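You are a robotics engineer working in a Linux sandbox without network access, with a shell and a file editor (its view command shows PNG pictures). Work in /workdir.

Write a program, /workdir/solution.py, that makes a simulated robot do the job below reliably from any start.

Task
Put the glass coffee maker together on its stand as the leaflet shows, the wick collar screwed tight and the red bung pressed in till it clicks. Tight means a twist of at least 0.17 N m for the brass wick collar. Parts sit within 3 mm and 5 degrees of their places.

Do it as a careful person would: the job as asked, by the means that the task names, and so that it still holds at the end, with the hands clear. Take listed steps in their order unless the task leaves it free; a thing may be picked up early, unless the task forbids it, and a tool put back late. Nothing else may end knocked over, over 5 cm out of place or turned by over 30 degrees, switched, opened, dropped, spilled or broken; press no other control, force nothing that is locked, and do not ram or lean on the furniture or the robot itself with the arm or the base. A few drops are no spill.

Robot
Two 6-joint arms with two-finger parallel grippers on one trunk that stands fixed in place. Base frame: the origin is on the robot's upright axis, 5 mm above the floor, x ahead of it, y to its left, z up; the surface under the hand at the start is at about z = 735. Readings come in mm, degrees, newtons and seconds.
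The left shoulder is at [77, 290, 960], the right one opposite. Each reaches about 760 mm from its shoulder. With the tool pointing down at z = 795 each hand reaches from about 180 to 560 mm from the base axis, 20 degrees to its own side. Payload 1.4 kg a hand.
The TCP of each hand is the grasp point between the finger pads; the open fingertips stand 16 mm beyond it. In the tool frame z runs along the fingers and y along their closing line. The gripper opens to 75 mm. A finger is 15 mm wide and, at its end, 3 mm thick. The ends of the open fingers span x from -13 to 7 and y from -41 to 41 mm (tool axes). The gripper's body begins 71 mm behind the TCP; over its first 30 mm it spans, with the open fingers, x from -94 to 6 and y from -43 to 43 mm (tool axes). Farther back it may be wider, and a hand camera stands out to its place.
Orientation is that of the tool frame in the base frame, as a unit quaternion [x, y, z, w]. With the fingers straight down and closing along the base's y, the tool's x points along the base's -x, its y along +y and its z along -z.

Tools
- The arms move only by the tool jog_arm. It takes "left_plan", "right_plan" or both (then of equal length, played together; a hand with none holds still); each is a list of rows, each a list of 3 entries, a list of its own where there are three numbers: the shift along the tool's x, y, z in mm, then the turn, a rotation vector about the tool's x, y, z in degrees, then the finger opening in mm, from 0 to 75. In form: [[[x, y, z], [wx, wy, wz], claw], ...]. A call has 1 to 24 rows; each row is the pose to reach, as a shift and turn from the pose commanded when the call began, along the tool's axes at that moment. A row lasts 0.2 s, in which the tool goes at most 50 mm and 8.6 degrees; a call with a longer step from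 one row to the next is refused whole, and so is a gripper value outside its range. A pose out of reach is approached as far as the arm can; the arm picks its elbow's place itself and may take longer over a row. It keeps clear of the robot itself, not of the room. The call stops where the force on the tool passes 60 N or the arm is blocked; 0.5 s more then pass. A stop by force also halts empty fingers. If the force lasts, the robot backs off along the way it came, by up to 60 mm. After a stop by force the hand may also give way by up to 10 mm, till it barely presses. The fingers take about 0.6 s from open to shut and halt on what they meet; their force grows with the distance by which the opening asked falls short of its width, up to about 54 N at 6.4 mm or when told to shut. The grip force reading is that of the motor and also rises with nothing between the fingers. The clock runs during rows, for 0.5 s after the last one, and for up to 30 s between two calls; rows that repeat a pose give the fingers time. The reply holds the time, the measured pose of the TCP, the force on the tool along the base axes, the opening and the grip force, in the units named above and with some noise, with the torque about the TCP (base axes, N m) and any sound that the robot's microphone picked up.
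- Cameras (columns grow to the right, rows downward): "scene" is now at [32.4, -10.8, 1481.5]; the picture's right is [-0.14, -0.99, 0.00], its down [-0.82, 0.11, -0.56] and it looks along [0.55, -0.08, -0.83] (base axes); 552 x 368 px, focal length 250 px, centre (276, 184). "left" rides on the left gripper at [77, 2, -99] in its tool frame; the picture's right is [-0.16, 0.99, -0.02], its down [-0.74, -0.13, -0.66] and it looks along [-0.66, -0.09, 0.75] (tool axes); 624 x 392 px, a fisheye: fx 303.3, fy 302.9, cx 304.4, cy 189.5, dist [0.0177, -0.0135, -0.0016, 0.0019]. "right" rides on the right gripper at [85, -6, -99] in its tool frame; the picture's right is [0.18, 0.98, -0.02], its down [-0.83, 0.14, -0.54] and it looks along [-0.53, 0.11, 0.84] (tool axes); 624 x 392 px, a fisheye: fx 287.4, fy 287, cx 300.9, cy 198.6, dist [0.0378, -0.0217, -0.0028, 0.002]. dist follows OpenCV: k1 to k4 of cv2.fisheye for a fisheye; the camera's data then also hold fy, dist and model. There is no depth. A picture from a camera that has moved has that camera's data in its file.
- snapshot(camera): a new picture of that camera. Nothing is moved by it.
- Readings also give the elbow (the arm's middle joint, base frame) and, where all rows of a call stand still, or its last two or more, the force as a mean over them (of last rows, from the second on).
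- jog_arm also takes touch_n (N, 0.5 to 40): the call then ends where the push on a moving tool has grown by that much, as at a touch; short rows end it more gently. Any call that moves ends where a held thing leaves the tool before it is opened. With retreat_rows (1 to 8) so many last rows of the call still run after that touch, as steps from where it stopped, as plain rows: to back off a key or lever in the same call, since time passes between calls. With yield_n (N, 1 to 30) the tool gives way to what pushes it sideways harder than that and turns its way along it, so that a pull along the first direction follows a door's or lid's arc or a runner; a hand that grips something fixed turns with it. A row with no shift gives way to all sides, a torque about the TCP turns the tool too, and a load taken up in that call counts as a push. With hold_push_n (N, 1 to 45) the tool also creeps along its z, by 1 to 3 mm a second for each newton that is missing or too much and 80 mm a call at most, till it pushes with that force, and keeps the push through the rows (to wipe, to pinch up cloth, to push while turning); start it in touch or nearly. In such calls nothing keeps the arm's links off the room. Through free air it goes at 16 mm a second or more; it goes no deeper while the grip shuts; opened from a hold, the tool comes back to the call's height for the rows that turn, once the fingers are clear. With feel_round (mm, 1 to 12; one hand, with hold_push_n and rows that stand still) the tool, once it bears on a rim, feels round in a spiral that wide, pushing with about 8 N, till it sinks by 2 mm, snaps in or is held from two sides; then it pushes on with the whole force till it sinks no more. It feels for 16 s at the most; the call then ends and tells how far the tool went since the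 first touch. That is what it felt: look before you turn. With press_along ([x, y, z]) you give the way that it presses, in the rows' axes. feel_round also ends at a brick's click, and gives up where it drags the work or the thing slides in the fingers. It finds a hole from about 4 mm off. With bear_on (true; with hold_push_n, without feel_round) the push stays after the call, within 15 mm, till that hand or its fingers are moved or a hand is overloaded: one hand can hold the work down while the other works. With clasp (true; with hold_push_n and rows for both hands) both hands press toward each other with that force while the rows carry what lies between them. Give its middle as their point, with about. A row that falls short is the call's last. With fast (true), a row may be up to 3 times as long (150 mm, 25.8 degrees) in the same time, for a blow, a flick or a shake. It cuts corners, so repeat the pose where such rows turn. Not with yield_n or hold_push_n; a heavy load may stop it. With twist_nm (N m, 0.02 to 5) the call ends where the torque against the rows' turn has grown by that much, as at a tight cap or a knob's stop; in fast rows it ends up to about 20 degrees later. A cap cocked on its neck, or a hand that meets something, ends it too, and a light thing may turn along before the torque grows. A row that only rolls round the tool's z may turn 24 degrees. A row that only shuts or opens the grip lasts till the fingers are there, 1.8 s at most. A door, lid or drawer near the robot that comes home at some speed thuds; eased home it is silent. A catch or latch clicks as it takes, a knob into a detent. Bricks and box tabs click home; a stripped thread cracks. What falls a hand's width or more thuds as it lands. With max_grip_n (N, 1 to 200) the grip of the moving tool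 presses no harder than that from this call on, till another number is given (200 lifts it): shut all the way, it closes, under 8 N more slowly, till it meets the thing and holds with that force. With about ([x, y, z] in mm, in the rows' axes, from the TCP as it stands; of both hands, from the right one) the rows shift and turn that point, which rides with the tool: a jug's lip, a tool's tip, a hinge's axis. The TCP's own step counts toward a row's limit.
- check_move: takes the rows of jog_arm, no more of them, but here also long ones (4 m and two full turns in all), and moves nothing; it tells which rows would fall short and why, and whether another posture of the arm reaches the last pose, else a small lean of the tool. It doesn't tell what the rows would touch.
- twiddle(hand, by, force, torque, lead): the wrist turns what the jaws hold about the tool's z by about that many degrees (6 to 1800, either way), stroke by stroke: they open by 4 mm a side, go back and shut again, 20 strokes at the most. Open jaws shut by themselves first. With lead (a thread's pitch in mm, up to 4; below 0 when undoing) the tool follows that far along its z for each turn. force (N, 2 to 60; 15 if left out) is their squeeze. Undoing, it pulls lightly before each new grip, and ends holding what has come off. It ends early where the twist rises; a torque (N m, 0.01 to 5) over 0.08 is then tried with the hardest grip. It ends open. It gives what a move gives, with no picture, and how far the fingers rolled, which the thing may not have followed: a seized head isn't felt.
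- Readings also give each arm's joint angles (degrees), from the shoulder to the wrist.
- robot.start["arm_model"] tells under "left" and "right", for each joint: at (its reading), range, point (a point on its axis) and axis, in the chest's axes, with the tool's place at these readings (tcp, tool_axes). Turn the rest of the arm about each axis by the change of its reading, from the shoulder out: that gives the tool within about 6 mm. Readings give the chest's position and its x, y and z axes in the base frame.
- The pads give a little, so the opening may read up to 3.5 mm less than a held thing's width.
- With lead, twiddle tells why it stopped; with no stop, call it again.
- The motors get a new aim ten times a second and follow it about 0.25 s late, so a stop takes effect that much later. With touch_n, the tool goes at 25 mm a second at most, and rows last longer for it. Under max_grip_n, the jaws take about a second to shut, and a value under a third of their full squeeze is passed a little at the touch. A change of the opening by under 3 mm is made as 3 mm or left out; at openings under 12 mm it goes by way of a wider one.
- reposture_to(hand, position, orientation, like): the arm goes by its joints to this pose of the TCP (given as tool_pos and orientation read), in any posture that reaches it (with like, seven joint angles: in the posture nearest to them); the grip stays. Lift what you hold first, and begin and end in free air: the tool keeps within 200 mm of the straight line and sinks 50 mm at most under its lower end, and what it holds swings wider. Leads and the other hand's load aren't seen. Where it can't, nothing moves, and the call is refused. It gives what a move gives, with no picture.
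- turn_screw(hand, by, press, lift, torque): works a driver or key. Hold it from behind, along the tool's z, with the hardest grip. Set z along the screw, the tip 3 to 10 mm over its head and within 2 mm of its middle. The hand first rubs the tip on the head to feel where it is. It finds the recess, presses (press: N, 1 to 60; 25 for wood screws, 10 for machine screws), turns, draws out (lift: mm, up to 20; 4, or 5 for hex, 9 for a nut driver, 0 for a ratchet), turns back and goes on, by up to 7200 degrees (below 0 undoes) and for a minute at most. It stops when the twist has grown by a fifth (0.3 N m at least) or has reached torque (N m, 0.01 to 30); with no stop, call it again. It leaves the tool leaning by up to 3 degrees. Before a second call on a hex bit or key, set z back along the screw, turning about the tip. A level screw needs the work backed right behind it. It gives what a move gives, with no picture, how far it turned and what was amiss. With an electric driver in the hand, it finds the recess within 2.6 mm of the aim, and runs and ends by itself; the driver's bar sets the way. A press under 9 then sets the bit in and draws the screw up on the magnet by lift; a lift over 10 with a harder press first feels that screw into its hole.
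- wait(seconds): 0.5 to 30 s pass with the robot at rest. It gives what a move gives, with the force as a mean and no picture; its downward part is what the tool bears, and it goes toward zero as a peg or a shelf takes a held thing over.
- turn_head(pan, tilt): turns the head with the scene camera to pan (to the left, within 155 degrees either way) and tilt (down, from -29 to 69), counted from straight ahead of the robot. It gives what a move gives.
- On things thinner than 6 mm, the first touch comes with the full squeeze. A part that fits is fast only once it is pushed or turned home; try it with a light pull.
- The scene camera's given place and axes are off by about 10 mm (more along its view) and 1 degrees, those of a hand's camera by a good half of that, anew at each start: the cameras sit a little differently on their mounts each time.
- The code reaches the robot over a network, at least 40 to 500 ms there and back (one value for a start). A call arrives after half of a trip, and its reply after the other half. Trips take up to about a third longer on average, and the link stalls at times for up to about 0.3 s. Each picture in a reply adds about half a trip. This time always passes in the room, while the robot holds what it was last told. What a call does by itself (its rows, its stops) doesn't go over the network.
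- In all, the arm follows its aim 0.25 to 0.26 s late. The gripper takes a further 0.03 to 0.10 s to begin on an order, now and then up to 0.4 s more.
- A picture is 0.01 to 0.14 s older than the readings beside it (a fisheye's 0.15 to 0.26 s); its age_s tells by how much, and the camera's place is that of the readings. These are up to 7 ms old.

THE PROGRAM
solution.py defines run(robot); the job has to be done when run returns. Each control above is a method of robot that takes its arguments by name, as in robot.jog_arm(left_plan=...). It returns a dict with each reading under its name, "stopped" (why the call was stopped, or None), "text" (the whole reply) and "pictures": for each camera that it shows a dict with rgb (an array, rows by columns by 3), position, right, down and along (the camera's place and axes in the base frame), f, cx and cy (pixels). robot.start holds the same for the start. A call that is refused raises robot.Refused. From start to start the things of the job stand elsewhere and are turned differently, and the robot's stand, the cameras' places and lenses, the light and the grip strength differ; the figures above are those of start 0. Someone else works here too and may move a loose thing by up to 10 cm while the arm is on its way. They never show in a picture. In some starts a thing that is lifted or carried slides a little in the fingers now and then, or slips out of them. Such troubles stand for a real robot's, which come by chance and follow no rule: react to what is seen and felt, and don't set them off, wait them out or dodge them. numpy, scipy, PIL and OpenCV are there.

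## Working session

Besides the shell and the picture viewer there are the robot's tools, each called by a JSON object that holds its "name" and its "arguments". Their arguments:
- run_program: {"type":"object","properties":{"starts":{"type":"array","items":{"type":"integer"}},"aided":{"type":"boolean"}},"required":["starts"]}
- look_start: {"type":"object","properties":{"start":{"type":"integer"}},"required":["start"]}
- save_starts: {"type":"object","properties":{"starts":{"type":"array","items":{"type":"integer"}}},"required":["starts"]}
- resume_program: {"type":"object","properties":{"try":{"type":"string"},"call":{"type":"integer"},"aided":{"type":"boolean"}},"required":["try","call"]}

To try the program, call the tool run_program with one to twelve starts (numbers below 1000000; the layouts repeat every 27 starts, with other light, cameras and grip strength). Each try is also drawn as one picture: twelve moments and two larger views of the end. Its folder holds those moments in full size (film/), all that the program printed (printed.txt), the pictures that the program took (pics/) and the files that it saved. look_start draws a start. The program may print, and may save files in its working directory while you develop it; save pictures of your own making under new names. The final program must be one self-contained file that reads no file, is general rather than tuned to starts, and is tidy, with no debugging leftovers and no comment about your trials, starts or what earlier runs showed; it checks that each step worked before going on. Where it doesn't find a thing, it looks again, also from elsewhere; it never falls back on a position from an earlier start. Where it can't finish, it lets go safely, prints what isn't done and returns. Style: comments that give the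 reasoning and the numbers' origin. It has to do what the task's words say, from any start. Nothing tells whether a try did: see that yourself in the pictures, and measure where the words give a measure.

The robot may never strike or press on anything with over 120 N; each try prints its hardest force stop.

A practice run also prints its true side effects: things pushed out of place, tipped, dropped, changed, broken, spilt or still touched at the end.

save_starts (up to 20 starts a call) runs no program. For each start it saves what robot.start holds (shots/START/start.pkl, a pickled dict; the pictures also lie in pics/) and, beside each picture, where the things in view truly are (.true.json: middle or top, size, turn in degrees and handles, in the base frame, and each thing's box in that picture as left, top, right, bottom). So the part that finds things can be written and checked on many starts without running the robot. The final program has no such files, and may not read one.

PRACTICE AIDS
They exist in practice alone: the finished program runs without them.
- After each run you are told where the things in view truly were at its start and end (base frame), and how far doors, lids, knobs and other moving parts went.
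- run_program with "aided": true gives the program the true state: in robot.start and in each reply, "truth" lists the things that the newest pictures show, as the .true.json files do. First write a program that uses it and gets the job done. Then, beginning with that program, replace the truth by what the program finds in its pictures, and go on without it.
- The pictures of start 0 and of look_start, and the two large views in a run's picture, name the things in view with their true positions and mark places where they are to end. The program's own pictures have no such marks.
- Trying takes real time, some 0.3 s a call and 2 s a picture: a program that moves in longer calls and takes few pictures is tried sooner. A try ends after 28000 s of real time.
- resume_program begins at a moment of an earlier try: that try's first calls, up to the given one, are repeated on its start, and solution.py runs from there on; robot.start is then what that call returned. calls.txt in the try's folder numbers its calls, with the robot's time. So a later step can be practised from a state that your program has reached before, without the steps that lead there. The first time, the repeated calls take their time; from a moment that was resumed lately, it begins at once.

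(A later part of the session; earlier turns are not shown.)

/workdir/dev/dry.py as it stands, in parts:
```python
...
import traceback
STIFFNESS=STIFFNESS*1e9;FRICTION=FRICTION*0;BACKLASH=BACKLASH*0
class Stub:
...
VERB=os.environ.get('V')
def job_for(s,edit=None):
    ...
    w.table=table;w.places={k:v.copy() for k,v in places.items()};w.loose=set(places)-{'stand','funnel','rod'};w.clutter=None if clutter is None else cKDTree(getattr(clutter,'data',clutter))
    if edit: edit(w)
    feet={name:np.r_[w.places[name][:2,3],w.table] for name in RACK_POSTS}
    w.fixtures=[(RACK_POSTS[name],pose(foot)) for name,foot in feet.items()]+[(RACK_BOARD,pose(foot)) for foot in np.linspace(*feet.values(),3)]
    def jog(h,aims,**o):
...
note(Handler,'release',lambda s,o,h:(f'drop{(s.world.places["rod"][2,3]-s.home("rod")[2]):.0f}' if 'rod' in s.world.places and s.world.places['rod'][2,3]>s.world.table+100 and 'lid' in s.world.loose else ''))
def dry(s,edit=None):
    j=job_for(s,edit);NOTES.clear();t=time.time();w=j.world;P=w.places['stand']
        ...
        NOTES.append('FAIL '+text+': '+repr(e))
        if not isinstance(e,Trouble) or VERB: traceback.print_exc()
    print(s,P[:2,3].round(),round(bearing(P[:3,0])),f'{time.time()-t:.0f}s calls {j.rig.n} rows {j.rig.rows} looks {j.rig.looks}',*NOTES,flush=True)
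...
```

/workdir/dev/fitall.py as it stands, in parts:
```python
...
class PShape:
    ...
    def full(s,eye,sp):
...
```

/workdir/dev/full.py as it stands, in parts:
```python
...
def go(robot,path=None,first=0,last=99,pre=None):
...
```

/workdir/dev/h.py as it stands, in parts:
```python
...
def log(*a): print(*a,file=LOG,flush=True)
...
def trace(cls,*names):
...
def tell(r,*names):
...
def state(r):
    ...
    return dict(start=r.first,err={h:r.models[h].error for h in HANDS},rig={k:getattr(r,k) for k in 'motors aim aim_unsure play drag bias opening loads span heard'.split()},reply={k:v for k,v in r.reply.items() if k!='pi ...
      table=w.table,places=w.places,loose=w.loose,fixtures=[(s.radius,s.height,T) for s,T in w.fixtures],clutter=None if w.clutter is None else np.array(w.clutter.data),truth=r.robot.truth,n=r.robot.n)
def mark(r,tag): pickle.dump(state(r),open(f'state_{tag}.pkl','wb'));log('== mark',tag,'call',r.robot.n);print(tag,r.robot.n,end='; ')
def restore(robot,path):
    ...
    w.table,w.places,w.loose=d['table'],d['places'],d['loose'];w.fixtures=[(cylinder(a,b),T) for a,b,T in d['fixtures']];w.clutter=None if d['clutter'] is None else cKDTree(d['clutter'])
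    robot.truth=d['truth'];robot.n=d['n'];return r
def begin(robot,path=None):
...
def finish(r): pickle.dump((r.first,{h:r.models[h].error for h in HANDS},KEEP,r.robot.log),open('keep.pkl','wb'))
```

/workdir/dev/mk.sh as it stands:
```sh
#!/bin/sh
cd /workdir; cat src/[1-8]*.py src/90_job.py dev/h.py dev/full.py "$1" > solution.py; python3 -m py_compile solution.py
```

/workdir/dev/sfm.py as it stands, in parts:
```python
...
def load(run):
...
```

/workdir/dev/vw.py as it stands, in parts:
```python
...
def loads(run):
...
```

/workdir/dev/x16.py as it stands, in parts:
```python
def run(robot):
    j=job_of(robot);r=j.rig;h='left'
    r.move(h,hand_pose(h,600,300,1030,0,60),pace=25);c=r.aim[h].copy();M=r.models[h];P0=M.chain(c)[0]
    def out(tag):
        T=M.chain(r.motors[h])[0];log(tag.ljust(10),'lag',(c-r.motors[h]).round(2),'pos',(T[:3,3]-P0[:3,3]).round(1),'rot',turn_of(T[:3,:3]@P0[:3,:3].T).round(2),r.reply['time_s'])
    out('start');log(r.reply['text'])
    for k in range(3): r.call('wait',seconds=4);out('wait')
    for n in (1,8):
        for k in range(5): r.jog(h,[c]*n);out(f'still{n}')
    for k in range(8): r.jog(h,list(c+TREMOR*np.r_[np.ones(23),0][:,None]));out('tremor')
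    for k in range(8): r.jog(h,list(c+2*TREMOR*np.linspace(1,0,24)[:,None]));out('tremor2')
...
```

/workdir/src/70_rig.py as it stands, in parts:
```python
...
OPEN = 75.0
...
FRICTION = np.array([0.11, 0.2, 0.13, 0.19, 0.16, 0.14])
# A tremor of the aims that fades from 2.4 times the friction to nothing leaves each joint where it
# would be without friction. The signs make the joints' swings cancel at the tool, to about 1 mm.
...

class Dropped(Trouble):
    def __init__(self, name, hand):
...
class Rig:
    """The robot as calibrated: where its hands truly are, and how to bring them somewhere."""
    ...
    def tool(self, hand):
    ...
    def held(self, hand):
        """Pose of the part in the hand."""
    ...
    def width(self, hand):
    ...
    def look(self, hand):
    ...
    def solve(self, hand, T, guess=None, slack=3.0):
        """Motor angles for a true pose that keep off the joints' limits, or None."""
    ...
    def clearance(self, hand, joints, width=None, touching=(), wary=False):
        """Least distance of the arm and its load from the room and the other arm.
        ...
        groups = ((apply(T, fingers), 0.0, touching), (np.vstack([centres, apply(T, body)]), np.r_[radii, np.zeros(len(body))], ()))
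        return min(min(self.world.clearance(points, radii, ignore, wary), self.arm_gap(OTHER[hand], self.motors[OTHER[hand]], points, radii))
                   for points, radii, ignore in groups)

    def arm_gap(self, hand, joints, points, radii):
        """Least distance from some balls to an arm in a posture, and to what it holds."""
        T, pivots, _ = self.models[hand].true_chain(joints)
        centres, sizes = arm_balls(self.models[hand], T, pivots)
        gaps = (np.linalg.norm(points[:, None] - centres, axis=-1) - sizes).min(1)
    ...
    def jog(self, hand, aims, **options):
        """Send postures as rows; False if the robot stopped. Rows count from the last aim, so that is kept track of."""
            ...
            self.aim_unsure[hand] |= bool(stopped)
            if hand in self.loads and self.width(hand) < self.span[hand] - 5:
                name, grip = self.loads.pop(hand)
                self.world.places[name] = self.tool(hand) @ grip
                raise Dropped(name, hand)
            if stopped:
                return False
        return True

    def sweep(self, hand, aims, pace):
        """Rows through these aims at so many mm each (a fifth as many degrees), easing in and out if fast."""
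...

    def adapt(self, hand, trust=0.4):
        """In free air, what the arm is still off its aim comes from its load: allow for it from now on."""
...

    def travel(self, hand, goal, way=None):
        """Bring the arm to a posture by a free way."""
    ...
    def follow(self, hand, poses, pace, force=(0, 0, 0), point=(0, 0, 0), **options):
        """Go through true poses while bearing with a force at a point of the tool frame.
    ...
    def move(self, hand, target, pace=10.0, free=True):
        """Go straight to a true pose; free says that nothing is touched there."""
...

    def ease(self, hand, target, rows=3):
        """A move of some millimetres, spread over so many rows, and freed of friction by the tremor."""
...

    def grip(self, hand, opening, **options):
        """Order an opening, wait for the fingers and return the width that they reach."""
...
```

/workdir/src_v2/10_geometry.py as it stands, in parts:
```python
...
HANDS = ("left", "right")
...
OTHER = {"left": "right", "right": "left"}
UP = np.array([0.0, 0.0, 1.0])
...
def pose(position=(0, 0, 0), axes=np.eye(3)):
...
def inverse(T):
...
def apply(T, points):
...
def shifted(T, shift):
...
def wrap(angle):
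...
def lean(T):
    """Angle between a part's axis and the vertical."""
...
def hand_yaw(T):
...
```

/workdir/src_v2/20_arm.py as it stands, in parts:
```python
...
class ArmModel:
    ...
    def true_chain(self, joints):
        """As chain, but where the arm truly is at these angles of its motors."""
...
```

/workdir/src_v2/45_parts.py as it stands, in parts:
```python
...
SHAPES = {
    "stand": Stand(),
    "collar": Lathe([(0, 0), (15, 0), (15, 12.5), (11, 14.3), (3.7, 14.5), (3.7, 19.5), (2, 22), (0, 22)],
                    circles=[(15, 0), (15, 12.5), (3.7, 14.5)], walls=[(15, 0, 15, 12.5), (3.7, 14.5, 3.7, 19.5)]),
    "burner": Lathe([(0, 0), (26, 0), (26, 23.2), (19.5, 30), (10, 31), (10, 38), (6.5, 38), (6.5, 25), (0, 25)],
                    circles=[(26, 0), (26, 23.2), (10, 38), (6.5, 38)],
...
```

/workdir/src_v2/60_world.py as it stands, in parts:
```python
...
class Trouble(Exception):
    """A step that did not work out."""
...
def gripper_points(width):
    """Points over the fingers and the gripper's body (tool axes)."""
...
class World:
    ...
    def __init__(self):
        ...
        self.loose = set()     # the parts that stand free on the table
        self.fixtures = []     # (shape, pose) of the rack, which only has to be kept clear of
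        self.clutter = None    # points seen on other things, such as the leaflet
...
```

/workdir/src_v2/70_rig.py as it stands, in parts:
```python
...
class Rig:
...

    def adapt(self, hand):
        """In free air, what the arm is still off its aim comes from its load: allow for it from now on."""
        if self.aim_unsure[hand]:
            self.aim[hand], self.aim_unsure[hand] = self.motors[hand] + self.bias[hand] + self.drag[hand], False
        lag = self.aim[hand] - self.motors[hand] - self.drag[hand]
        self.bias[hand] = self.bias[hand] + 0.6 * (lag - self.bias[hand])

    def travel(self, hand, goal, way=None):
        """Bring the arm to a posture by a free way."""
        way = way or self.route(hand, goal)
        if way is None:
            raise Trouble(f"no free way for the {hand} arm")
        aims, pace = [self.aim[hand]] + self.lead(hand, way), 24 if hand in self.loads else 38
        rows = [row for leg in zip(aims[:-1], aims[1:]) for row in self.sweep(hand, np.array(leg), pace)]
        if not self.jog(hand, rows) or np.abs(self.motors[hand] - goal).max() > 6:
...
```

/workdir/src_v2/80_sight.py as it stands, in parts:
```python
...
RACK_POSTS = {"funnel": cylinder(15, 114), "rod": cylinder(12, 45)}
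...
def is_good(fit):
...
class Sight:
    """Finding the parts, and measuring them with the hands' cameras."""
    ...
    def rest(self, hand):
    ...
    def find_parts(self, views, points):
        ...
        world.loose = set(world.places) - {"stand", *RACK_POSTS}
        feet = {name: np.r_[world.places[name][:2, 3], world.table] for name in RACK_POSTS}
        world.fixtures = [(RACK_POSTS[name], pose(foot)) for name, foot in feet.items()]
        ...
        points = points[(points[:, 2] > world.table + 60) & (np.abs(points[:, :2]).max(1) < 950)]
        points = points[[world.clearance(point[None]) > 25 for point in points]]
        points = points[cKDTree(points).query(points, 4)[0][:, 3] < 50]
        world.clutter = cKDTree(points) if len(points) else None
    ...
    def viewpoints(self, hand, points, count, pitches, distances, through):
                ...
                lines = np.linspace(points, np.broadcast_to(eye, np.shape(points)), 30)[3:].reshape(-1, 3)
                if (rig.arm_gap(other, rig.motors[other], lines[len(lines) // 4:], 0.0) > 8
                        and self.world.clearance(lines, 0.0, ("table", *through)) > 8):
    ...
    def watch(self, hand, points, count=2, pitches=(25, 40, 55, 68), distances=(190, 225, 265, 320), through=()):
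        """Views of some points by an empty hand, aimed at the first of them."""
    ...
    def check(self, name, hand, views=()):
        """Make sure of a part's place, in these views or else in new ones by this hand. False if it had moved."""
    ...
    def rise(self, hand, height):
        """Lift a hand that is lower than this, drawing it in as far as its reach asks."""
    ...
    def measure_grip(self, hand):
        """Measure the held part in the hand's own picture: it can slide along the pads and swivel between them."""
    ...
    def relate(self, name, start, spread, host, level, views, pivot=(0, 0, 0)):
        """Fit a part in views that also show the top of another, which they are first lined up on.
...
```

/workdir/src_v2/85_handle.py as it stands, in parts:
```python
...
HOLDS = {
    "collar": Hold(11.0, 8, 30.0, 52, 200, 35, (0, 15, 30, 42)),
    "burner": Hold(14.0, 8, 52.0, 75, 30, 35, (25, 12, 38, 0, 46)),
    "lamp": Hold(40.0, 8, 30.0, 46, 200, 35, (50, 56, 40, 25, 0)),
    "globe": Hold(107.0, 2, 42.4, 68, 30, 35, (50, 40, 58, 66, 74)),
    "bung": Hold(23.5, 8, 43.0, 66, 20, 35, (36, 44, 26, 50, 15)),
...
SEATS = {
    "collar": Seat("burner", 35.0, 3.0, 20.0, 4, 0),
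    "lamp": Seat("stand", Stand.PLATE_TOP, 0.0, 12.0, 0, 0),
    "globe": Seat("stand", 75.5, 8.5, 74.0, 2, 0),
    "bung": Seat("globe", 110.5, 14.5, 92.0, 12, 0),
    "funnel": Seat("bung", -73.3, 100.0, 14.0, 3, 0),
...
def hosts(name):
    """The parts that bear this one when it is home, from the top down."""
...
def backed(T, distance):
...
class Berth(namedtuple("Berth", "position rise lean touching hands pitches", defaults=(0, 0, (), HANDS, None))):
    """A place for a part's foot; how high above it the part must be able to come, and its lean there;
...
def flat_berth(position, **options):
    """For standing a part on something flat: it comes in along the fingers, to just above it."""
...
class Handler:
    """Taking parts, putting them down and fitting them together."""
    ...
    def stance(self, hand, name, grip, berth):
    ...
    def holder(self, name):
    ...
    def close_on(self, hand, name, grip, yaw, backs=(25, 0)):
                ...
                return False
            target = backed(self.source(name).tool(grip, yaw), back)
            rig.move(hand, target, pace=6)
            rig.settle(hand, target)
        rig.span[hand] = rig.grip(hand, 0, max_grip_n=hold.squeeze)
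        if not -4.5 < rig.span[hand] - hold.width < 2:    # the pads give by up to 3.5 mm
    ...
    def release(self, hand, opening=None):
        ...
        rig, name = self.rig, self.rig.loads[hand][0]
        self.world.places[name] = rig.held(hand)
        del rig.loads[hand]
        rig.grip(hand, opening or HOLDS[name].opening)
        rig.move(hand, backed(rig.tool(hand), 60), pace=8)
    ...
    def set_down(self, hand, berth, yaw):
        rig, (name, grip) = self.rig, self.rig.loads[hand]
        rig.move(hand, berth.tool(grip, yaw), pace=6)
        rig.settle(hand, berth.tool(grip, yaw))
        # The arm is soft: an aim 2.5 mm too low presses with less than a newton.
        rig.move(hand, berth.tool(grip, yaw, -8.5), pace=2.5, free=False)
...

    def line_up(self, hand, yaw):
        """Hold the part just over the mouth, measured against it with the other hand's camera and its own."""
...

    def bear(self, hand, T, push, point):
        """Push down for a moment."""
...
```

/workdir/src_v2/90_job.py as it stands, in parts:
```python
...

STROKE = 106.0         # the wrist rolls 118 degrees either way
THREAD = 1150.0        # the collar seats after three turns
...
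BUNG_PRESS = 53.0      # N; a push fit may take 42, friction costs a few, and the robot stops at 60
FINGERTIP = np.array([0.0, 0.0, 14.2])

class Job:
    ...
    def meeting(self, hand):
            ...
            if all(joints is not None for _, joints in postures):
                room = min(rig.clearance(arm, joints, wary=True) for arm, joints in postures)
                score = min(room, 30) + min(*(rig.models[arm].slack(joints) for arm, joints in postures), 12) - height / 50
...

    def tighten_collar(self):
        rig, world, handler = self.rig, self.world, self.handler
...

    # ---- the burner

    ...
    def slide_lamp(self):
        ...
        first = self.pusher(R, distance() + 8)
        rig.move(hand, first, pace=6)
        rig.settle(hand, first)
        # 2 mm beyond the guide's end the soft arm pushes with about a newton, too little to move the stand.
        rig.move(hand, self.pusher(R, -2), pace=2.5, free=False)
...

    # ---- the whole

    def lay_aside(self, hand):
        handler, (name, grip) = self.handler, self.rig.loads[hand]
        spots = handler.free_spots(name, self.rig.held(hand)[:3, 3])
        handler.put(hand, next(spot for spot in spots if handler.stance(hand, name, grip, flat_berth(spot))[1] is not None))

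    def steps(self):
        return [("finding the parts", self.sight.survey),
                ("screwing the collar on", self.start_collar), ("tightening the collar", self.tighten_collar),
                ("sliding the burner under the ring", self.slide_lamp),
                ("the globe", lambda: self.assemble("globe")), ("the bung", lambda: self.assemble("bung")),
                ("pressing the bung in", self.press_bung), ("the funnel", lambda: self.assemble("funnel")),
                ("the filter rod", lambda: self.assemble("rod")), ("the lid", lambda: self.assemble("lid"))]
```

```bash
cd /workdir && python3 - <<'E'
p='src/70_rig.py';s=open(p).read()
a=s.index("# A tremor of");b=s.index("class Dropped")
s=s[:a]+'''# A fading tremor of the aims leaves each joint where it would be without friction. With these
# signs the joints' swings all but cancel at the tool.
TREMOR = FRICTION * [1, 1, -1, 1, 1, -1]


'''+s[b:]
a=s.index("    def adapt(");b=s.index("    def travel(")
s=s[:a]+'''    def adapt(self, hand):
        """In free air, what the arm is still off its aim comes from its load: allow for it from now on."""
        if self.aim_unsure[hand]:
            self.aim[hand], self.aim_unsure[hand] = self.motors[hand] + self.bias[hand] + self.drag[hand], False
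        # Every move ends some 0.15 degrees off by chance, so a small surprise counts for little.
        surprise = self.aim[hand] - self.motors[hand] - self.drag[hand] - self.bias[hand]
        self.bias[hand] = self.bias[hand] + np.clip(np.abs(surprise).max(), 0.35, 0.9) * surprise

    def relax(self, hand):
        """Put the aim where the arm is: a load then rests on its support, and the hand stays put when it lets go."""
        self.bias[hand], self.drag[hand] = np.zeros(6), np.zeros(6)
        self.jog(hand, self.sweep(hand, np.array([self.aim[hand], self.motors[hand]]), 6))

'''+s[b:]
a=s.index("    def ease(");b=s.index("    def grip(")
s=s[:a]+'''    def ease(self, hand, target, rows=2):
        """A move of some millimetres, spread over so many rows, and freed of friction by the tremor."""
        joints = self.solve(hand, target, self.motors[hand], slack=-3)
        if joints is None:
            raise Trouble(f"out of the {hand} arm's reach")
        row = np.arange(1, rows + 6)[:, None]
        share, swing = np.minimum(row / rows, 1), (-1) ** row * np.interp(row, [1, rows + 4, rows + 5], [2.2, 0.8, 0])
        self.jog(hand, list((1 - share) * self.aim[hand] + share * (joints + self.bias[hand]) + swing * TREMOR))
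        self.drag[hand], self.play[hand] = np.zeros(6), np.zeros(6)

    def settle(self, hand, target, tolerance=1.2, point=(0, 0, 0)):
        """Bring a point of the tool frame to its place in free air; each try lands within about a millimetre."""
        for attempt in range(6):
            miss = np.linalg.norm((apply(self.tool(hand), point) - apply(target, point)) * [1, 1, 0.6])
            if miss < tolerance * (1 + 0.15 * attempt):
                return
            if miss > 8:
                self.move(hand, target, pace=6)
            else:
                self.ease(hand, target)
                self.adapt(hand)

'''+s[b:]
open(p,'w').write(s)

p='src/85_handle.py';s=open(p).read()
s=s.replace("""            target = backed(self.source(name).tool(grip, yaw), back)
            rig.move(hand, target, pace=6)
            rig.settle(hand, target)
""","""            rig.settle(hand, backed(self.source(name).tool(grip, yaw), back), min(1.2 + back / 10, (hold.opening - hold.width) / 2.5))
""")
s=s.replace("""        self.world.places[name] = rig.held(hand)
        del rig.loads[hand]
""","""        rig.relax(hand)
        self.world.places[name] = rig.held(hand)
        del rig.loads[hand]
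""")
s=s.replace("""        rig.move(hand, berth.tool(grip, yaw), pace=6)
        rig.settle(hand, berth.tool(grip, yaw))
""","""        rig.settle(hand, berth.tool(grip, yaw))
""")
a=s.index("    def line_up(");b=s.index("    def bear(")
s=s[:a]+'''    def line_up(self, hand, yaw, views, spread):
        """Hold the part just over the mouth, measured against it with the other hand's camera and its own."""
        rig, name = self.rig, self.rig.loads[hand][0]
        seat, berth = SEATS[name], self.seat_berth(name)
        sway = 1.0 if SHAPES[name].height > 50 else 0.5
        for attempt in range(4):
            fit = self.sight.relate(name, rig.held(hand), [spread, spread, spread, sway, sway, 0], seat.host, seat.mouth,
                                    views + [rig.look(hand)], HOLDS[name].height / 2 * UP)
            if not is_good(fit):
                raise Trouble(f"cannot see the {name} over the {seat.host}")
            grip = inverse(rig.tool(hand)) @ fit.T
            rig.loads[hand] = name, grip
            if attempt and np.linalg.norm((fit.T[:3, 3] - berth.position)[:2]) < 1.3:
                return
            rig.settle(hand, berth.tool(grip, yaw, seat.entry + 5), 0.8, grip[:3, 3])
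            views, spread = [rig.look(OTHER[hand])], 1.0

    def enter(self, hand, yaw):
        """Get the held part's tip into the mouth. What lands on the rim instead holds the soft arm up."""
        rig, name = self.rig, self.rig.loads[hand][0]
        seat, berth = SEATS[name], self.seat_berth(name)
        mouth = berth.position + seat.entry * UP
        rig.settle(hand, berth.tool(rig.loads[hand][1], yaw, seat.entry + 10), 2.5)
        views = self.sight.watch(OTHER[hand], [mouth, mouth + 25 * UP], through=hosts(name))
        for _ in range(4):
            self.line_up(hand, yaw, views, 3.0)
            inside = max(seat.entry - 7, -1)
            rig.ease(hand, berth.tool(rig.loads[hand][1], yaw, inside), rows=10)
            if (rig.held(hand)[:3, 3] - berth.position)[2] < inside + 4:
                return
            rig.move(hand, shifted(rig.tool(hand), 8 * UP), pace=3)
            views = [rig.look(OTHER[hand])]
        raise Trouble(f"the {name} does not find the way into the {seat.host}")

    def insert(self, hand):
        """Bring the held part to its seat and lower it in."""
        rig, name = self.rig, self.rig.loads[hand][0]
        seat, berth = SEATS[name], self.seat_berth(name)
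        yaw = self.bring(hand, berth)
        self.enter(hand, yaw)
        self.sight.rest(OTHER[hand])
        grip = rig.loads[hand][1]
        # The fingers that hold the rod come down on the funnel's rim before the rod is quite home.
        fingers = gripper_points(round(HOLDS[name].opening))
        lowest = next((height for height in range(0, 30) if name != "rod" or
                       self.world.clearance(apply(berth.tool(grip, yaw, height), fingers)) > 2.5), 30)
        for height in sorted({max(seat.entry - depth, lowest) for depth in (20, 55, 110)}, reverse=True):
            rig.move(hand, berth.tool(grip, yaw, height), pace=3.5, free=False)
            if height == 0:
                self.bear(hand, berth.tool(grip, yaw), seat.push, apply(grip, HOLDS[name].height * UP))
            if (rig.held(hand)[:3, 3] - berth.position)[2] > height + 6:
                rig.move(hand, berth.tool(grip, yaw, berth.rise), pace=4)
                raise Trouble(f"the {name} sticks in the {seat.host}")

'''+s[b:]
open(p,'w').write(s)
p='src/90_job.py';s=open(p).read()
s=s.replace("""        rig.move(hand, first, pace=6)
        rig.settle(hand, first)
""","""        rig.settle(hand, first)
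""")
open(p,'w').write(s)
p='dev/dry.py';s=open(p).read()
s=s.replace("FRICTION=FRICTION*0;","FRICTION=FRICTION*0;TREMOR=TREMOR*0;")
s=s.replace("def dry(s,","""_route=Rig.route
def route(s,h,goal):
    w=_route(s,h,goal)
    if w is None and VERB:
        M=s.models[h]
        for q in (s.motors[h],goal): T=M.true_chain(q)[0];print('  noway',h,q.round(),T[:3,3].round(),'room %.1f'%s.clearance(h,q),s.width(h),list(s.loads.values())[0][0] if s.loads else '')
        print('  ',{k:v[:2,3].round().tolist() for k,v in s.world.places.items()},s.tool(OTHER[h])[:3,3].round())
    return w
Rig.route=route
def dry(s,""").replace("traceback.print_exc()","print(' < '.join(f'{f.name}:{f.lineno}' for f in traceback.extract_tb(e.__traceback__)[::-1]))")
open(p,'w').write(s)
E
(V=1 OMP_NUM_THREADS=1 python3 dev/dry.py 0 1 2 3 > /tmp/a.txt 2>&1 &  V=1 OMP_NUM_THREADS=1 python3 dev/dry.py 4 6 8 11 > /tmp/b.txt 2>&1; wait); cat /tmp/a.txt /tmp/b.txt; python3 - <<'E'
import json,glob,collections
c=collections.Counter()
for f in glob.glob('/workdir/shots/*/pics/*scene.true.json'):
    d=json.load(open(f));d=d if isinstance(d,list) else d.get('things',d)
    for t in d: c[t['name'],t.get('tilt')]+=1
print(c)
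E
```

```text
  noway right [-44. -13. 106.  74.  67. -51.] [ 250. -450. 1020.] room -2.3 75.0 globe
  noway right [ -5.  39.  81.  54.  32. -80.] [ 513. -224.  885.] room 34.6 75.0 globe
   {'lid': [394.0, 114.0], 'bung': [400.0, 18.0], 'stand': [537.0, -137.0], 'funnel': [591.0, -366.0], 'rod': [586.0, -276.0], 'lamp': [537.0, -137.0]} [ 536. -136.  932.]
  noway right [-44. -13. 106.  74.  67. -51.] [ 250. -450. 1020.] room 3.5 27 
  noway right [17. 45. 41. 72. 86. -2.] [ 536. -137.  982.] room 24.8 27 
   {'lid': [394.0, 114.0], 'stand': [537.0, -137.0], 'funnel': [591.0, -366.0], 'rod': [586.0, -276.0], 'lamp': [537.0, -137.0], 'globe': [537.0, -137.0], 'bung': [537.0, -137.0]} [ 250.  450. 1020.]
travel:199 < press_bung:261 < dry:53
0 [ 537. -137.] 22 40s calls 188 rows 1603 looks 76 burner:r38(29) put330,220 burner:l25(34) put410,340 collar:l15(32) put350,240 collar:l0(32) w1 put350,-100 lamp:r50(27) push:r globe:l50(34) w1 bung:r36(34) FAIL pressing the bung in: Trouble('no free way for the right arm')
  noway left [-42. -13. 106.  72.  69. -53.] [ 250.  450. 1020.] room 7.6 74.9 
  noway left [ 22.  54.  63.  64.  88. -17.] [460. 147. 812.] room 27.3 74.9 
   {'stand': [509.0, -149.0], 'bung': [599.0, -60.0], 'collar': [460.0, 147.0], 'lid': [357.0, -324.0], 'burner': [384.0, 44.0], 'funnel': [559.0, -422.0], 'globe': [559.0, 208.0], 'rod': [568.0, -333.0]} [ 250. -450. 1020.]
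travel:199 < pick:159 < k:32 < fetch:227 < start_collar:54 < dry:53
1 [ 509. -149.] -25 1s calls 0 rows 0 looks 0 FAIL screwing the collar on: Trouble('no free way for the left arm')
meeting:113 < tighten_collar:136 < dry:53
2 [533. -97.] 33 4s calls 61 rows 568 looks 19 collar:l0(14) FAIL tightening the collar: Trouble('no room for both hands at the burner')
  noway left [-43. -13. 105.  75.  72. -47.] [ 250.  450. 1020.] room -7.4 74.9 
  noway left [ 19.  72.  28.  83.  91. -11.] [512. 156. 813.] room 39.4 74.9 
   {'stand': [507.0, 11.0], 'bung': [433.0, 216.0], 'lid': [332.0, -242.0], 'funnel': [557.0, -297.0], 'burner': [327.0, 92.0], 'collar': [512.0, 156.0], 'globe': [570.0, 263.0], 'rod': [549.0, -208.0]} [ 250. -450. 1020.]
travel:199 < pick:159 < k:32 < fetch:227 < start_collar:54 < dry:53
3 [507.  11.] -18 2s calls 0 rows 0 looks 0 FAIL screwing the collar on: Trouble('no free way for the left arm')
  noway left [ 13.  41.  40.  81.  22. -71.] [ 482.   62. 1080.] room 39.9 75.0 rod
  noway left [-43. -14. 106.  73.  70. -52.] [ 250.  450. 1020.] room 1.1 75.0 rod
   {'stand': [492.0, -1.0], 'lid': [452.0, -258.0], 'lamp': [492.0, -1.0], 'globe': [492.0, -1.0], 'bung': [492.0, -1.0], 'funnel': [492.0, -1.0]} [ 464.  -20. 1119.]
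travel:199 < rest:56 < insert:280 < assemble:242 < <lambda>:297 < dry:53
4 [492.  -1.] 33 33s calls 207 rows 1799 looks 83 burner:l25(33) put390,220 collar:l0(34) put330,-80 lamp:r50(28) push:r globe:l50(34) bung:l36(34) funnel:r70(34) rod:r44(34) FAIL the filter rod: Trouble('no free way for the left arm')
  noway right [ 11.  44.  59.  57.  23. -71.] [517. -68. 974.] room 35.2 75.0 bung
  noway right [-43. -13. 106.  71.  72. -52.] [ 250. -450. 1020.] room -28.2 75.0 bung
   {'stand': [517.0, 2.0], 'lid': [372.0, -171.0], 'funnel': [557.0, -292.0], 'rod': [552.0, -202.0], 'lamp': [517.0, 2.0], 'globe': [517.0, 2.0]} [513.   5. 955.]
travel:199 < rest:56 < insert:280 < assemble:242 < <lambda>:295 < dry:53
6 [517.   2.] -4 32s calls 134 rows 1291 looks 53 collar:l0(34) put330,0 lamp:l50(26) push:l globe:l50(34) bung:l36(34) FAIL the bung: Trouble('no free way for the right arm')
  noway left [-43. -13. 106.  73.  69. -51.] [ 250.  450. 1020.] room -23.7 75 
  noway left [ 22.  62.  48.  71.  88. -43.] [502. 147. 809.] room 19.8 75 
   {'stand': [498.0, -109.0], 'bung': [377.0, 186.0], 'collar': [502.0, 147.0], 'funnel': [490.0, -369.0], 'lid': [376.0, -335.0], 'globe': [597.0, 179.0], 'rod': [497.0, -280.0], 'burner': [450.0, 260.0]} [ 250. -450. 1020.]
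travel:199 < pick:159 < k:32 < fetch:227 < start_collar:54 < dry:53
8 [ 498. -109.] 37 4s calls 14 rows 101 looks 9 burner:l25(34) put450,260 FAIL screwing the collar on: Trouble('no free way for the left arm')
  noway left [  7.  32.  53.  73.  22. -66.] [ 480.  110. 1083.] room 36.7 75.0 rod
  noway left [-44. -14. 106.  69.  69. -46.] [ 250.  450. 1020.] room -25.7 75.0 rod
   {'stand': [490.0, 59.0], 'lid': [351.0, -147.0], 'lamp': [490.0, 59.0], 'globe': [490.0, 59.0], 'bung': [490.0, 59.0], 'funnel': [490.0, 59.0]} [ 463.   37. 1122.]
travel:199 < rest:56 < insert:280 < assemble:242 < <lambda>:297 < dry:53
11 [490.  59.] 10 49s calls 221 rows 1950 looks 90 burner:l25(32) put410,180 collar:l42(27) put330,100 collar:l0(34) put330,0 lamp:r50(25) push:l globe:l50(34) bung:l36(32) funnel:r70(34) rod:r44(34) FAIL the filter rod: Trouble('no free way for the left arm')
Counter({('coffee maker stand', 0): 14, ('copper spirit burner', 0): 14, ('glass globe', 0): 14, ('glass funnel', 0): 14, ('blue filter rod', 0): 14, ('black funnel lid', 0): 14, ('brass wick collar', 0): 14, ('red rubber bung', 0): 14, ('leaflet', 0): 7})
```

```bash
cd /workdir && python3 - <<'E'
import pickle,numpy as np
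from scipy.cluster.hierarchy import fclusterdata
for s in range(14):
    E,places,table,c=pickle.load(open(f'dev/w{s}.pkl','rb'))
    if c is None: print(s,None);continue
    c=np.array(getattr(c,'data',c));k=fclusterdata(c,80,'distance') if len(c)>1 else np.ones(1)
    print(s,*[f'{(k==i).sum()}:{c[k==i].min(0).round().astype(int)}-{c[k==i].max(0).round().astype(int)}' for i in np.unique(k)])
E
```

```text
0 9:[ 331 -496 1112]-[ 378 -444 1170] 429:[669 -74 750]-[877 340 996]
1 2:[ 350  451 1127]-[ 351  485 1140] 399:[706 -51 753]-[868 361 994]
2 2:[ 354  471 1128]-[ 354  471 1128] 306:[ 699 -143  750]-[864 269 995] 1:[ 909 -451  775]-[ 909 -451  775]
3 339:[681 -44 755]-[ 863  366 1001] 1:[ 285  426 1076]-[ 285  426 1076]
4 4:[ 345  460 1110]-[ 377  475 1142] 375:[698 104 751]-[850 533 997]
5 397:[649 -48 744]-[810 368 987]
6 6:[ 238 -484 1077]-[ 264 -437 1126] 1:[ 354 -478 1127]-[ 354 -478 1127] 5:[ 322  450 1140]-[ 349  473 1166] 390:[622  19 752]-[796 430 993]
7 229:[682  42 761]-[ 870  454 1003]
8 4:[ 251  439 1077]-[ 266  486 1104] 318:[673 -99 750]-[846 314 991] 4:[ 923 -434  766]-[ 929 -393  802]
9 377:[655   6 757]-[ 818  418 1004]
10 2:[ 347 -476 1128]-[ 347 -476 1128] 350:[601  54 746]-[773 463 992]
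11 2:[ 343 -482 1118]-[ 343 -475 1118] 280:[607  91 754]-[754 503 994] 1:[ 251  454 1101]-[ 251  454 1101]
12 2:[ 358  486 1129]-[ 358  492 1143] 446:[617  73 750]-[790 484 995]
13 270:[665 146 752]-[830 564 993] 1:[ 254  458 1090]-[ 254  458 1090]
```

View /workdir/runs/026_start5/film.png

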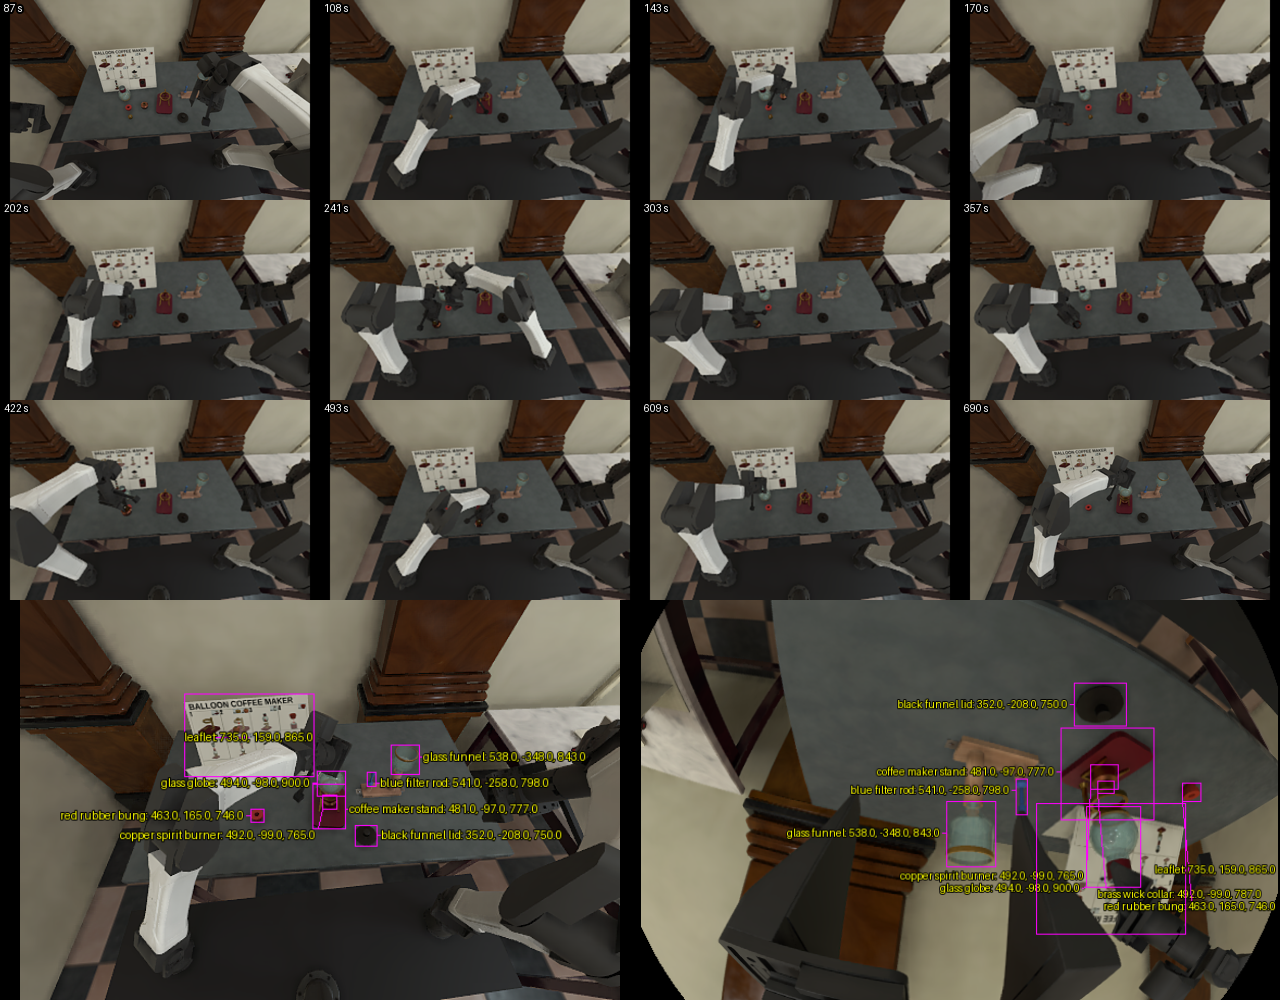

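```bash
cd /workdir && python3 - <<'E'
import pickle,numpy as np
for s in range(14):
    E,places,table,c=pickle.load(open(f'dev/w{s}.pkl','rb'));c=np.array(getattr(c,'data',c));c=c[(c[:,0]>420)&(c[:,2]>table+60)]
    pickle.dump((E,places,table,c),open(f'dev/w{s}.pkl','wb'))
def edit(p,*pairs):
    s=open(p).read()
    for a,b in zip(pairs[::2],pairs[1::2]):
        assert s.count(a)==1,(p,a,s.count(a));s=s.replace(a,b)
    open(p,'w').write(s)
def cut(p,a,b,new):
    s=open(p).read();i=s.index(a);j=s.index(b,i) if b else len(s);open(p,'w').write(s[:i]+new+s[j:])
open('dev/ed.py','w').write('''def edit(p,*pairs):
    p='/workdir/'+p;s=open(p).read()
    for a,b in zip(pairs[::2],pairs[1::2]):
        assert s.count(a)==1,(p,a,s.count(a));s=s.replace(a,b)
    open(p,'w').write(s)
def cut(p,a,b,new):
    p='/workdir/'+p;s=open(p).read();i=s.index(a);j=s.index(b,i) if b else len(s);open(p,'w').write(s[:i]+new+s[j:])
''')
edit('src/80_sight.py',"""        points = points[[world.clearance(point[None]) > 25 for point in points]]
""","""        points = points[[min(world.clearance(point[None]), *(self.rig.arm_gap(hand, point[None], 40) for hand in HANDS)) > 25
                         for point in points]]
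""","rig.arm_gap(other, rig.motors[other], lines","rig.arm_gap(other, lines",
"""        feet = {name: np.r_[world.places""","""        world.slots = {name: world.places[name] for name in RACK_POSTS}
        feet = {name: np.r_[world.places""")
edit('src/60_world.py',"""        self.fixtures = []  ""","""        self.slots = {}        # the poses of the funnel and the rod in their rack
        self.fixtures = []  """)
edit('src/70_rig.py',"""        return min(min(self.world.clearance(points, radii, ignore, wary), self.arm_gap(OTHER[hand], self.motors[OTHER[hand]], points, radii))
                   for points, radii, ignore in groups)

    def arm_gap(self, hand, joints, points, radii):
        \"\"\"Least distance from some balls to an arm in a posture, and to what it holds.\"\"\"
        T, pivots, _ = self.models[hand].true_chain(joints)
""","""        gaps = [self.arm_gap(OTHER[hand], points, radii) for points, radii, _ in groups if OTHER[hand] not in touching]
        return min(gaps + [self.world.clearance(*group, wary) for group in groups])

    def arm_gap(self, hand, points, radii):
        \"\"\"Least distance from some balls to an arm and to what it holds.\"\"\"
        T, pivots, _ = self.models[hand].true_chain(self.motors[hand])
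""","""            if hand in self.loads and self.width(hand) < self.span[hand] - 5:
                name, grip = self.loads.pop(hand)
                self.world.places[name] = self.tool(hand) @ grip
                raise Dropped(name, hand)
            if stopped:
                return False
        return True
""","""            self.feel_loads()
            if stopped:
                return False
        return True

    def feel_loads(self):
        for hand in list(self.loads):
            if self.width(hand) < self.span[hand] - 5:
                name, grip = self.loads.pop(hand)
                self.world.places[name] = self.tool(hand) @ grip
                raise Dropped(name, hand)
""")
edit('src/90_job.py',"rig.clearance(arm, joints, wary=True) for arm, joints in postures","rig.clearance(arm, joints, touching=HANDS, wary=True) for arm, joints in postures")
cut('src/90_job.py',"    def tighten_collar(","    # ---- the burner",'''    def lift_lamp(self):
        """Lift the burner by its collar with a hand that points down; returns that hand."""
        rig, world, handler = self.rig, self.world, self.handler
        hand = handler.holder("lamp")
        if hand is None or lean(rig.loads[hand][1]) < 172:
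            hand = self.workplace("lamp")
            handler.fetch("lamp", Berth(world.places["lamp"][:3, 3], 35, hands=(hand,), pitches=(0,)))
        self.sight.rest(OTHER[hand])
        self.sight.rise(hand, world.table + 85)
        view, held = rig.look(hand), rig.held(hand)
        lifted, left = (self.sight.fit("burner", T, [2, 2, 2, 0, 0, 0], [view]) for T in (held, pose([*held[:2, 3], world.table])))
        if is_good(left) and left.share > lifted.share:
            rig.loads[hand] = "collar", rig.loads[hand][1] @ pose(COLLAR_FOOT * UP)
            world.places["burner"] = left.T
            world.loose.add("burner")
            raise Trouble("the collar has not caught its thread")
        self.sight.measure_grip(hand)
        return hand

    def take_body(self, hand, side_grip, across):
        """Shut this hand on the body of the burner that hangs from the other."""
        rig, lamp = self.rig, self.rig.held(OTHER[hand])
        for back in (30, 0):
            fit = self.sight.fit("lamp", lamp, [3, 3, 3, 1, 1, 0], [rig.look(hand)])
            if not is_good(fit):
                raise Trouble("the second hand cannot see the burner")
            lamp = fit.T
            rig.settle(hand, backed(Berth(lamp[:3, 3]).tool(side_grip, across), back), 1.5 + back / 10)
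        if abs(rig.grip(hand, 0, max_grip_n=40) - HOLDS["burner"].width) > 4:
            raise Trouble("the second hand missed the burner")

    def wrench(self, hand, first, last):
        """Turn the collar in small steps, stroke after stroke, till the twist that is felt says tight."""
        rig, load = self.rig, self.rig.loads[hand]
        berth, grip = Berth(rig.held(hand)[:3, 3]), load[1]
        for _ in range(int(THREAD / (first - last)) + 2):
            yaw, felt = first, 0.0
            while yaw > last:
                # Against a hard stop the two wrists' springs build up 0.09 N m a degree.
                yaw -= 4 if felt < TIGHT / 2 else 1.5
                rig.follow(hand, [berth.tool(grip, yaw)], 12)
                felt = rig.reply[hand + "_wrist_torque"][2]
                if felt > TIGHT - 0.05 and self.twist(hand) > TIGHT:
                    rig.follow(hand, [berth.tool(grip, hand_yaw(rig.tool(hand)) + 2)], 10)
                    return
            del rig.loads[hand]
            rig.grip(hand, HOLDS["lamp"].opening)
            rig.move(hand, berth.tool(grip, first), pace=30)
            rig.settle(hand, berth.tool(grip, first), 2)
            rig.loads[hand] = load
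            rig.grip(hand, 0)
        raise Trouble("the collar does not get tight")

    def screw_collar(self):
        rig = self.rig
        if "lamp" not in self.world.places and not self.handler.holder("lamp"):
            self.start_collar()
        hand = self.lift_lamp()
        berth, across, side_grip = self.meeting(hand)
        other, grip, (first, last) = OTHER[hand], rig.loads[hand][1], across + np.array(self.air_stroke(hand))
        rig.travel(hand, rig.solve(hand, berth.tool(grip, first)))
        rig.grip(other, OPEN)
        rig.travel(other, rig.solve(other, backed(berth.tool(side_grip, across), 70)))
        try:
            self.take_body(other, side_grip, across)
            self.wrench(hand, first, last)
        finally:
            rig.grip(other, OPEN)
            rig.move(other, backed(rig.tool(other), 70))

''')
edit('src/90_job.py',"STROKE = 106.0 ","COLLAR_FOOT = 30.5     # above the burner's, when it is screwed down\nSTROKE = 106.0 ")
cut('src/90_job.py',"    # ---- the whole",None,'''    # ---- the whole

    def lay_aside(self, hand):
        """Put the held part down safely: back into the rack, or onto a free spot of the table."""
        rig, handler, (name, grip) = self.rig, self.handler, self.rig.loads[hand]
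        if name in self.world.slots:
            berth = handler.source(name, self.world.slots[name])
            yaw = handler.bring(hand, berth)
            grip = rig.loads[hand][1]
            rig.settle(hand, berth.tool(grip, yaw, berth.rise - 12), 0.8, grip[:3, 3])
            rig.ease(hand, berth.tool(grip, yaw, berth.rise - 28), rows=12)
            rig.move(hand, berth.tool(grip, yaw), pace=3.5, free=False)
            handler.release(hand)
        else:
            spots = handler.free_spots(name, rig.held(hand)[:3, 3])
            spot = next((spot for spot in spots if handler.stance(hand, name, grip, flat_berth(spot))[1] is not None), None)
            if spot is None:
                raise Trouble(f"no room to put the {name} down")
            handler.put(hand, spot)

    def recover(self, trouble):
        """Get back to a state from which a step can be tried again."""
        rig, world = self.rig, self.world
        for hand in set(HANDS) - set(rig.loads):
            if rig.opening[hand] == 0:
                rig.relax(hand)
                rig.grip(hand, min(rig.width(hand) + 20, OPEN))
                rig.move(hand, backed(rig.tool(hand), 30), pace=8)
        if isinstance(trouble, Dropped):
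            name, last = trouble.name, world.places[trouble.name][:3, 3]
            world.places[name] = pose([*last[:2], world.table])
            if name in world.slots and np.linalg.norm((world.slots[name][:3, 3] - last)[:2]) < 15:
                world.places[name] = world.slots[name]
            else:
                world.loose.add(name)
            self.sight.check(name, trouble.hand)

    def attempt(self, text, step):
        """Do a step, with some more tries if it goes wrong. False if it cannot be done."""
        trouble = None
        for _ in range(TRIES):
            try:
                if trouble:
                    self.recover(trouble)
                step()
                return True
            except (Trouble, self.rig.robot.Refused) as error:
                trouble = error
                print(f"{text}: {error}")
        return False

    def withdraw(self):
        for hand in HANDS:
            while hand in self.rig.loads:
                self.lay_aside(hand)
        for hand in HANDS:
            self.sight.rest(hand)

    def steps(self):
        return [("Finding the parts", self.sight.survey),
                ("Screwing the wick collar tight", self.screw_collar),
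                ("Sliding the burner under the ring", self.slide_lamp),
                ("Setting the globe into the ring", lambda: self.assemble("globe")),
                ("Setting the bung into the globe", lambda: self.assemble("bung")),
                ("Pressing the bung in", self.press_bung),
                ("Putting the funnel through the bung", lambda: self.assemble("funnel")),
                ("Putting the filter rod into the funnel", lambda: self.assemble("rod")),
                ("Putting the lid on", lambda: self.assemble("lid"))]
''')
edit('src/90_job.py',"FINGERTIP = ","TRIES = 5\nFINGERTIP = ")
open('src/95_run.py','w').write('''

def run(robot):
    job = Job(robot)
    steps = job.steps()
    while steps and job.attempt(*steps[0]):
        steps.pop(0)
    job.attempt("Clearing the hands", job.withdraw)
    print("Not done: " + "; ".join(text for text, _ in steps) + "." if steps else "The coffee maker is put together.")
''')
open('dev/full.py','w').write('''trace(Job,'workplace','start_collar','run_down','lift_lamp','take_body','wrench','place_lamp','slide_lamp','assemble','press_bung','lay_aside','recover')
trace(Handler,'insert','enter','is_home','close_on','set_down','stopover');trace(Sight,'review','check','measure_grip')
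Berth.__repr__=lambda s:str(s.position.round(1))
import traceback
def after(cls,n,f):
    g=getattr(cls,n)
    def k(s,*a,**kw):
        out=g(s,*a,**kw);f(s,out,*a,**kw);return out
    setattr(cls,n,k)
def tr(r,n):
    t=r.robot.truth.get('burner' if n=='lamp' else n);return '' if not t else f"| true {t['centre'][:2]} foot {t['foot_top_z'][0]} tilt {t['tilt']}"
def rel(r):
    t=r.robot.truth;return wrap(t['collar']['yaw']-t['burner']['yaw']) if 'collar' in t and 'burner' in t else ''
after(Job,'twist',lambda s,t,h:log('   twist %.3f'%t))
def _fo(s,ok,h,poses,pace,force=(0,0,0),*a,**k):
    if all(s.opening[x]==0 for x in HANDS) and s.width(OTHER[h])>40: log('     w yaw %.1f'%hand_yaw(s.tool(h)),'M',s.reply[h+'_wrist_torque'][2],s.reply[OTHER[h]+'_wrist_torque'][2],'lag6 %.1f'%(s.aim[h]-s.motors[h])[5],'rel',rel(s))
    elif s.opening[h]==27: log('     p',np.round(force[2]),s.tool(h)[:3,3].round(1),s.reply[h+'_force'],list(k),tr(s,'bung'))
after(Rig,'follow',_fo)
def _ea(s,o,h,T,rows=2):
    if rows>2: n,g=s.loads[h];log('   ease in',n,(s.held(h)[:3,3]-(T@g)[:3,3]).round(1),tr(s,n))
after(Rig,'ease',_ea)
after(Handler,'close_on',lambda s,o,h,n,*a,**k:log('   closed',o,s.rig.width(h),tr(s.rig,n),*(('rel',rel(s.rig),tr(s.rig,'collar')) if n=='lamp' else ())))
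after(Sight,'measure_grip',lambda s,o,h:log('   grip',o,s.rig.held(h)[:3,3].round(1),'lean %.1f'%lean(s.rig.held(h)),tr(s.rig,s.rig.loads[h][0])))
after(Handler,'is_home',lambda s,o,n,h:log('   home',o,tr(s.rig,n)))
def job_of(robot,path=None):
    r=begin(robot,path);j=Job.__new__(Job);j.rig,j.world=r,r.world;j.sight=Sight(r);j.handler=Handler(r,j.sight);return j
def go(robot,path=None,first=0,last=99,pre=None):
    j=job_of(robot,path);r=j.rig;cnt=[0]
    def wrapped(step):
        def f():
            try: step()
            except Exception as e:
                log('TROUBLE',r.robot.n,repr(e),' < '.join(f.name for f in traceback.extract_tb(e.__traceback__)[::-1] if len(f.name)>1));tell(r,*r.robot.fresh);cnt[0]+=1;mark(r,f'trouble{cnt[0]}');raise
        return f
    try:
        if pre: pre(j)
        for k,(text,step) in enumerate(j.steps()):
            if first<=k<=last:
                QUIET[0]=k==0
                if not j.attempt(text,wrapped(step)): log('FAILED',text);break
                mark(r,f'step{k}')
                if k==0: log({n:T[:3,3].round(1).tolist() for n,T in r.world.places.items()});tell(r,*r.robot.truth)
        j.attempt('clear',wrapped(j.withdraw))
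    finally: finish(r)
''')
edit('dev/h.py',"table=w.table,","table=w.table,slots=w.slots,","    robot.truth=d['truth']","    w.slots=d.get('slots') or {n:w.places[n] for n in RACK_POSTS if n in w.places}\n    robot.truth=d['truth']",";print(tag,r.robot.n,end='; ')",";log('   time',r.reply['time_s'])")
edit('dev/dry.py',"    if edit: edit(w)\n","    if edit: edit(w)\n    w.slots={n:w.places[n] for n in RACK_POSTS}\n")
open('dev/x17.py','w').write("def run(robot): go(robot)\n")
E
(V=1 OMP_NUM_THREADS=1 python3 dev/dry.py 0 1 2 3 9 > /tmp/a.txt 2>&1 &  V=1 OMP_NUM_THREADS=1 python3 dev/dry.py 4 6 8 11 13 > /tmp/b.txt 2>&1; wait); cat /tmp/a.txt /tmp/b.txt
```

```text
0 [ 537. -137.] 22 32s calls 262 rows 2148 looks 110 burner:r38(29) put330,220 burner:l25(34) put410,340 collar:l15(32) put350,240 collar:l0(32) w1 put350,-80 lamp:r50(27) push:r globe:l50(34) bung:r36(34) funnel:r70(34) rod:r44(34) drop10 lid:r44(34)
1 [ 509. -149.] -25 28s calls 220 rows 1867 looks 86 collar:l0(33) put410,0 lamp:l50(25) push:l globe:l50(34) bung:l50(23) funnel:r70(34) rod:r44(34) drop10 lid:r44(32)
2 [533. -97.] 33 29s calls 221 rows 1881 looks 84 collar:l0(14) put370,-40 lamp:r50(26) push:r globe:l50(34) bung:r36(34) funnel:r70(34) rod:r44(34) drop10 lid:r44(34)
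3 [507.  11.] -18 30s calls 221 rows 1885 looks 84 collar:l0(24) put350,0 lamp:l50(27) push:l globe:l50(34) bung:l36(34) funnel:r70(34) rod:r44(34) drop10 lid:l44(32)
9 [491.  14.] -15 35s calls 221 rows 1953 looks 90 collar:l0(31) put510,160 lamp:l50(25) push:l globe:l50(34) bung:l36(30) funnel:r70(34) rod:r44(34) drop10 lid:l44(34)
4 [492.  -1.] 33 30s calls 235 rows 1974 looks 97 burner:l25(33) put390,220 collar:l0(34) put390,100 lamp:r50(28) push:r globe:l50(34) bung:l36(34) funnel:r70(34) rod:r44(34) drop10 lid:r44(34)
6 [517.   2.] -4 31s calls 221 rows 1922 looks 86 collar:l0(34) put370,-20 lamp:l50(26) push:l globe:l50(34) bung:l36(34) funnel:r70(34) rod:r44(34) drop10 lid:l44(34)
8 [ 498. -109.] 37 33s calls 235 rows 1985 looks 93 burner:l25(34) put450,260 collar:l0(24) put330,-60 lamp:r50(27) push:r globe:l50(34) bung:r36(34) funnel:r70(34) rod:r44(34) drop10 lid:r44(32)
11 [490.  59.] 10 36s calls 250 rows 2116 looks 102 burner:l25(32) put410,180 collar:l42(27) put330,100 collar:l0(34) put370,-40 lamp:r50(25) push:l globe:l50(34) bung:l36(32) funnel:r70(34) rod:r44(34) drop10 lid:l44(34)
13 [479.  95.] -7 35s calls 221 rows 1882 looks 84 collar:l0(32) put330,-60 lamp:l50(25) push:l globe:l50(34) bung:l36(34) funnel:r70(34) rod:r44(34) drop10 lid:l44(34)
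```

```bash
cd /workdir && dev/mk.sh dev/x17.py; df -h /workdir | tail -1
```

```text
/dev/vda        252G  2.0G   80G   3% /
```

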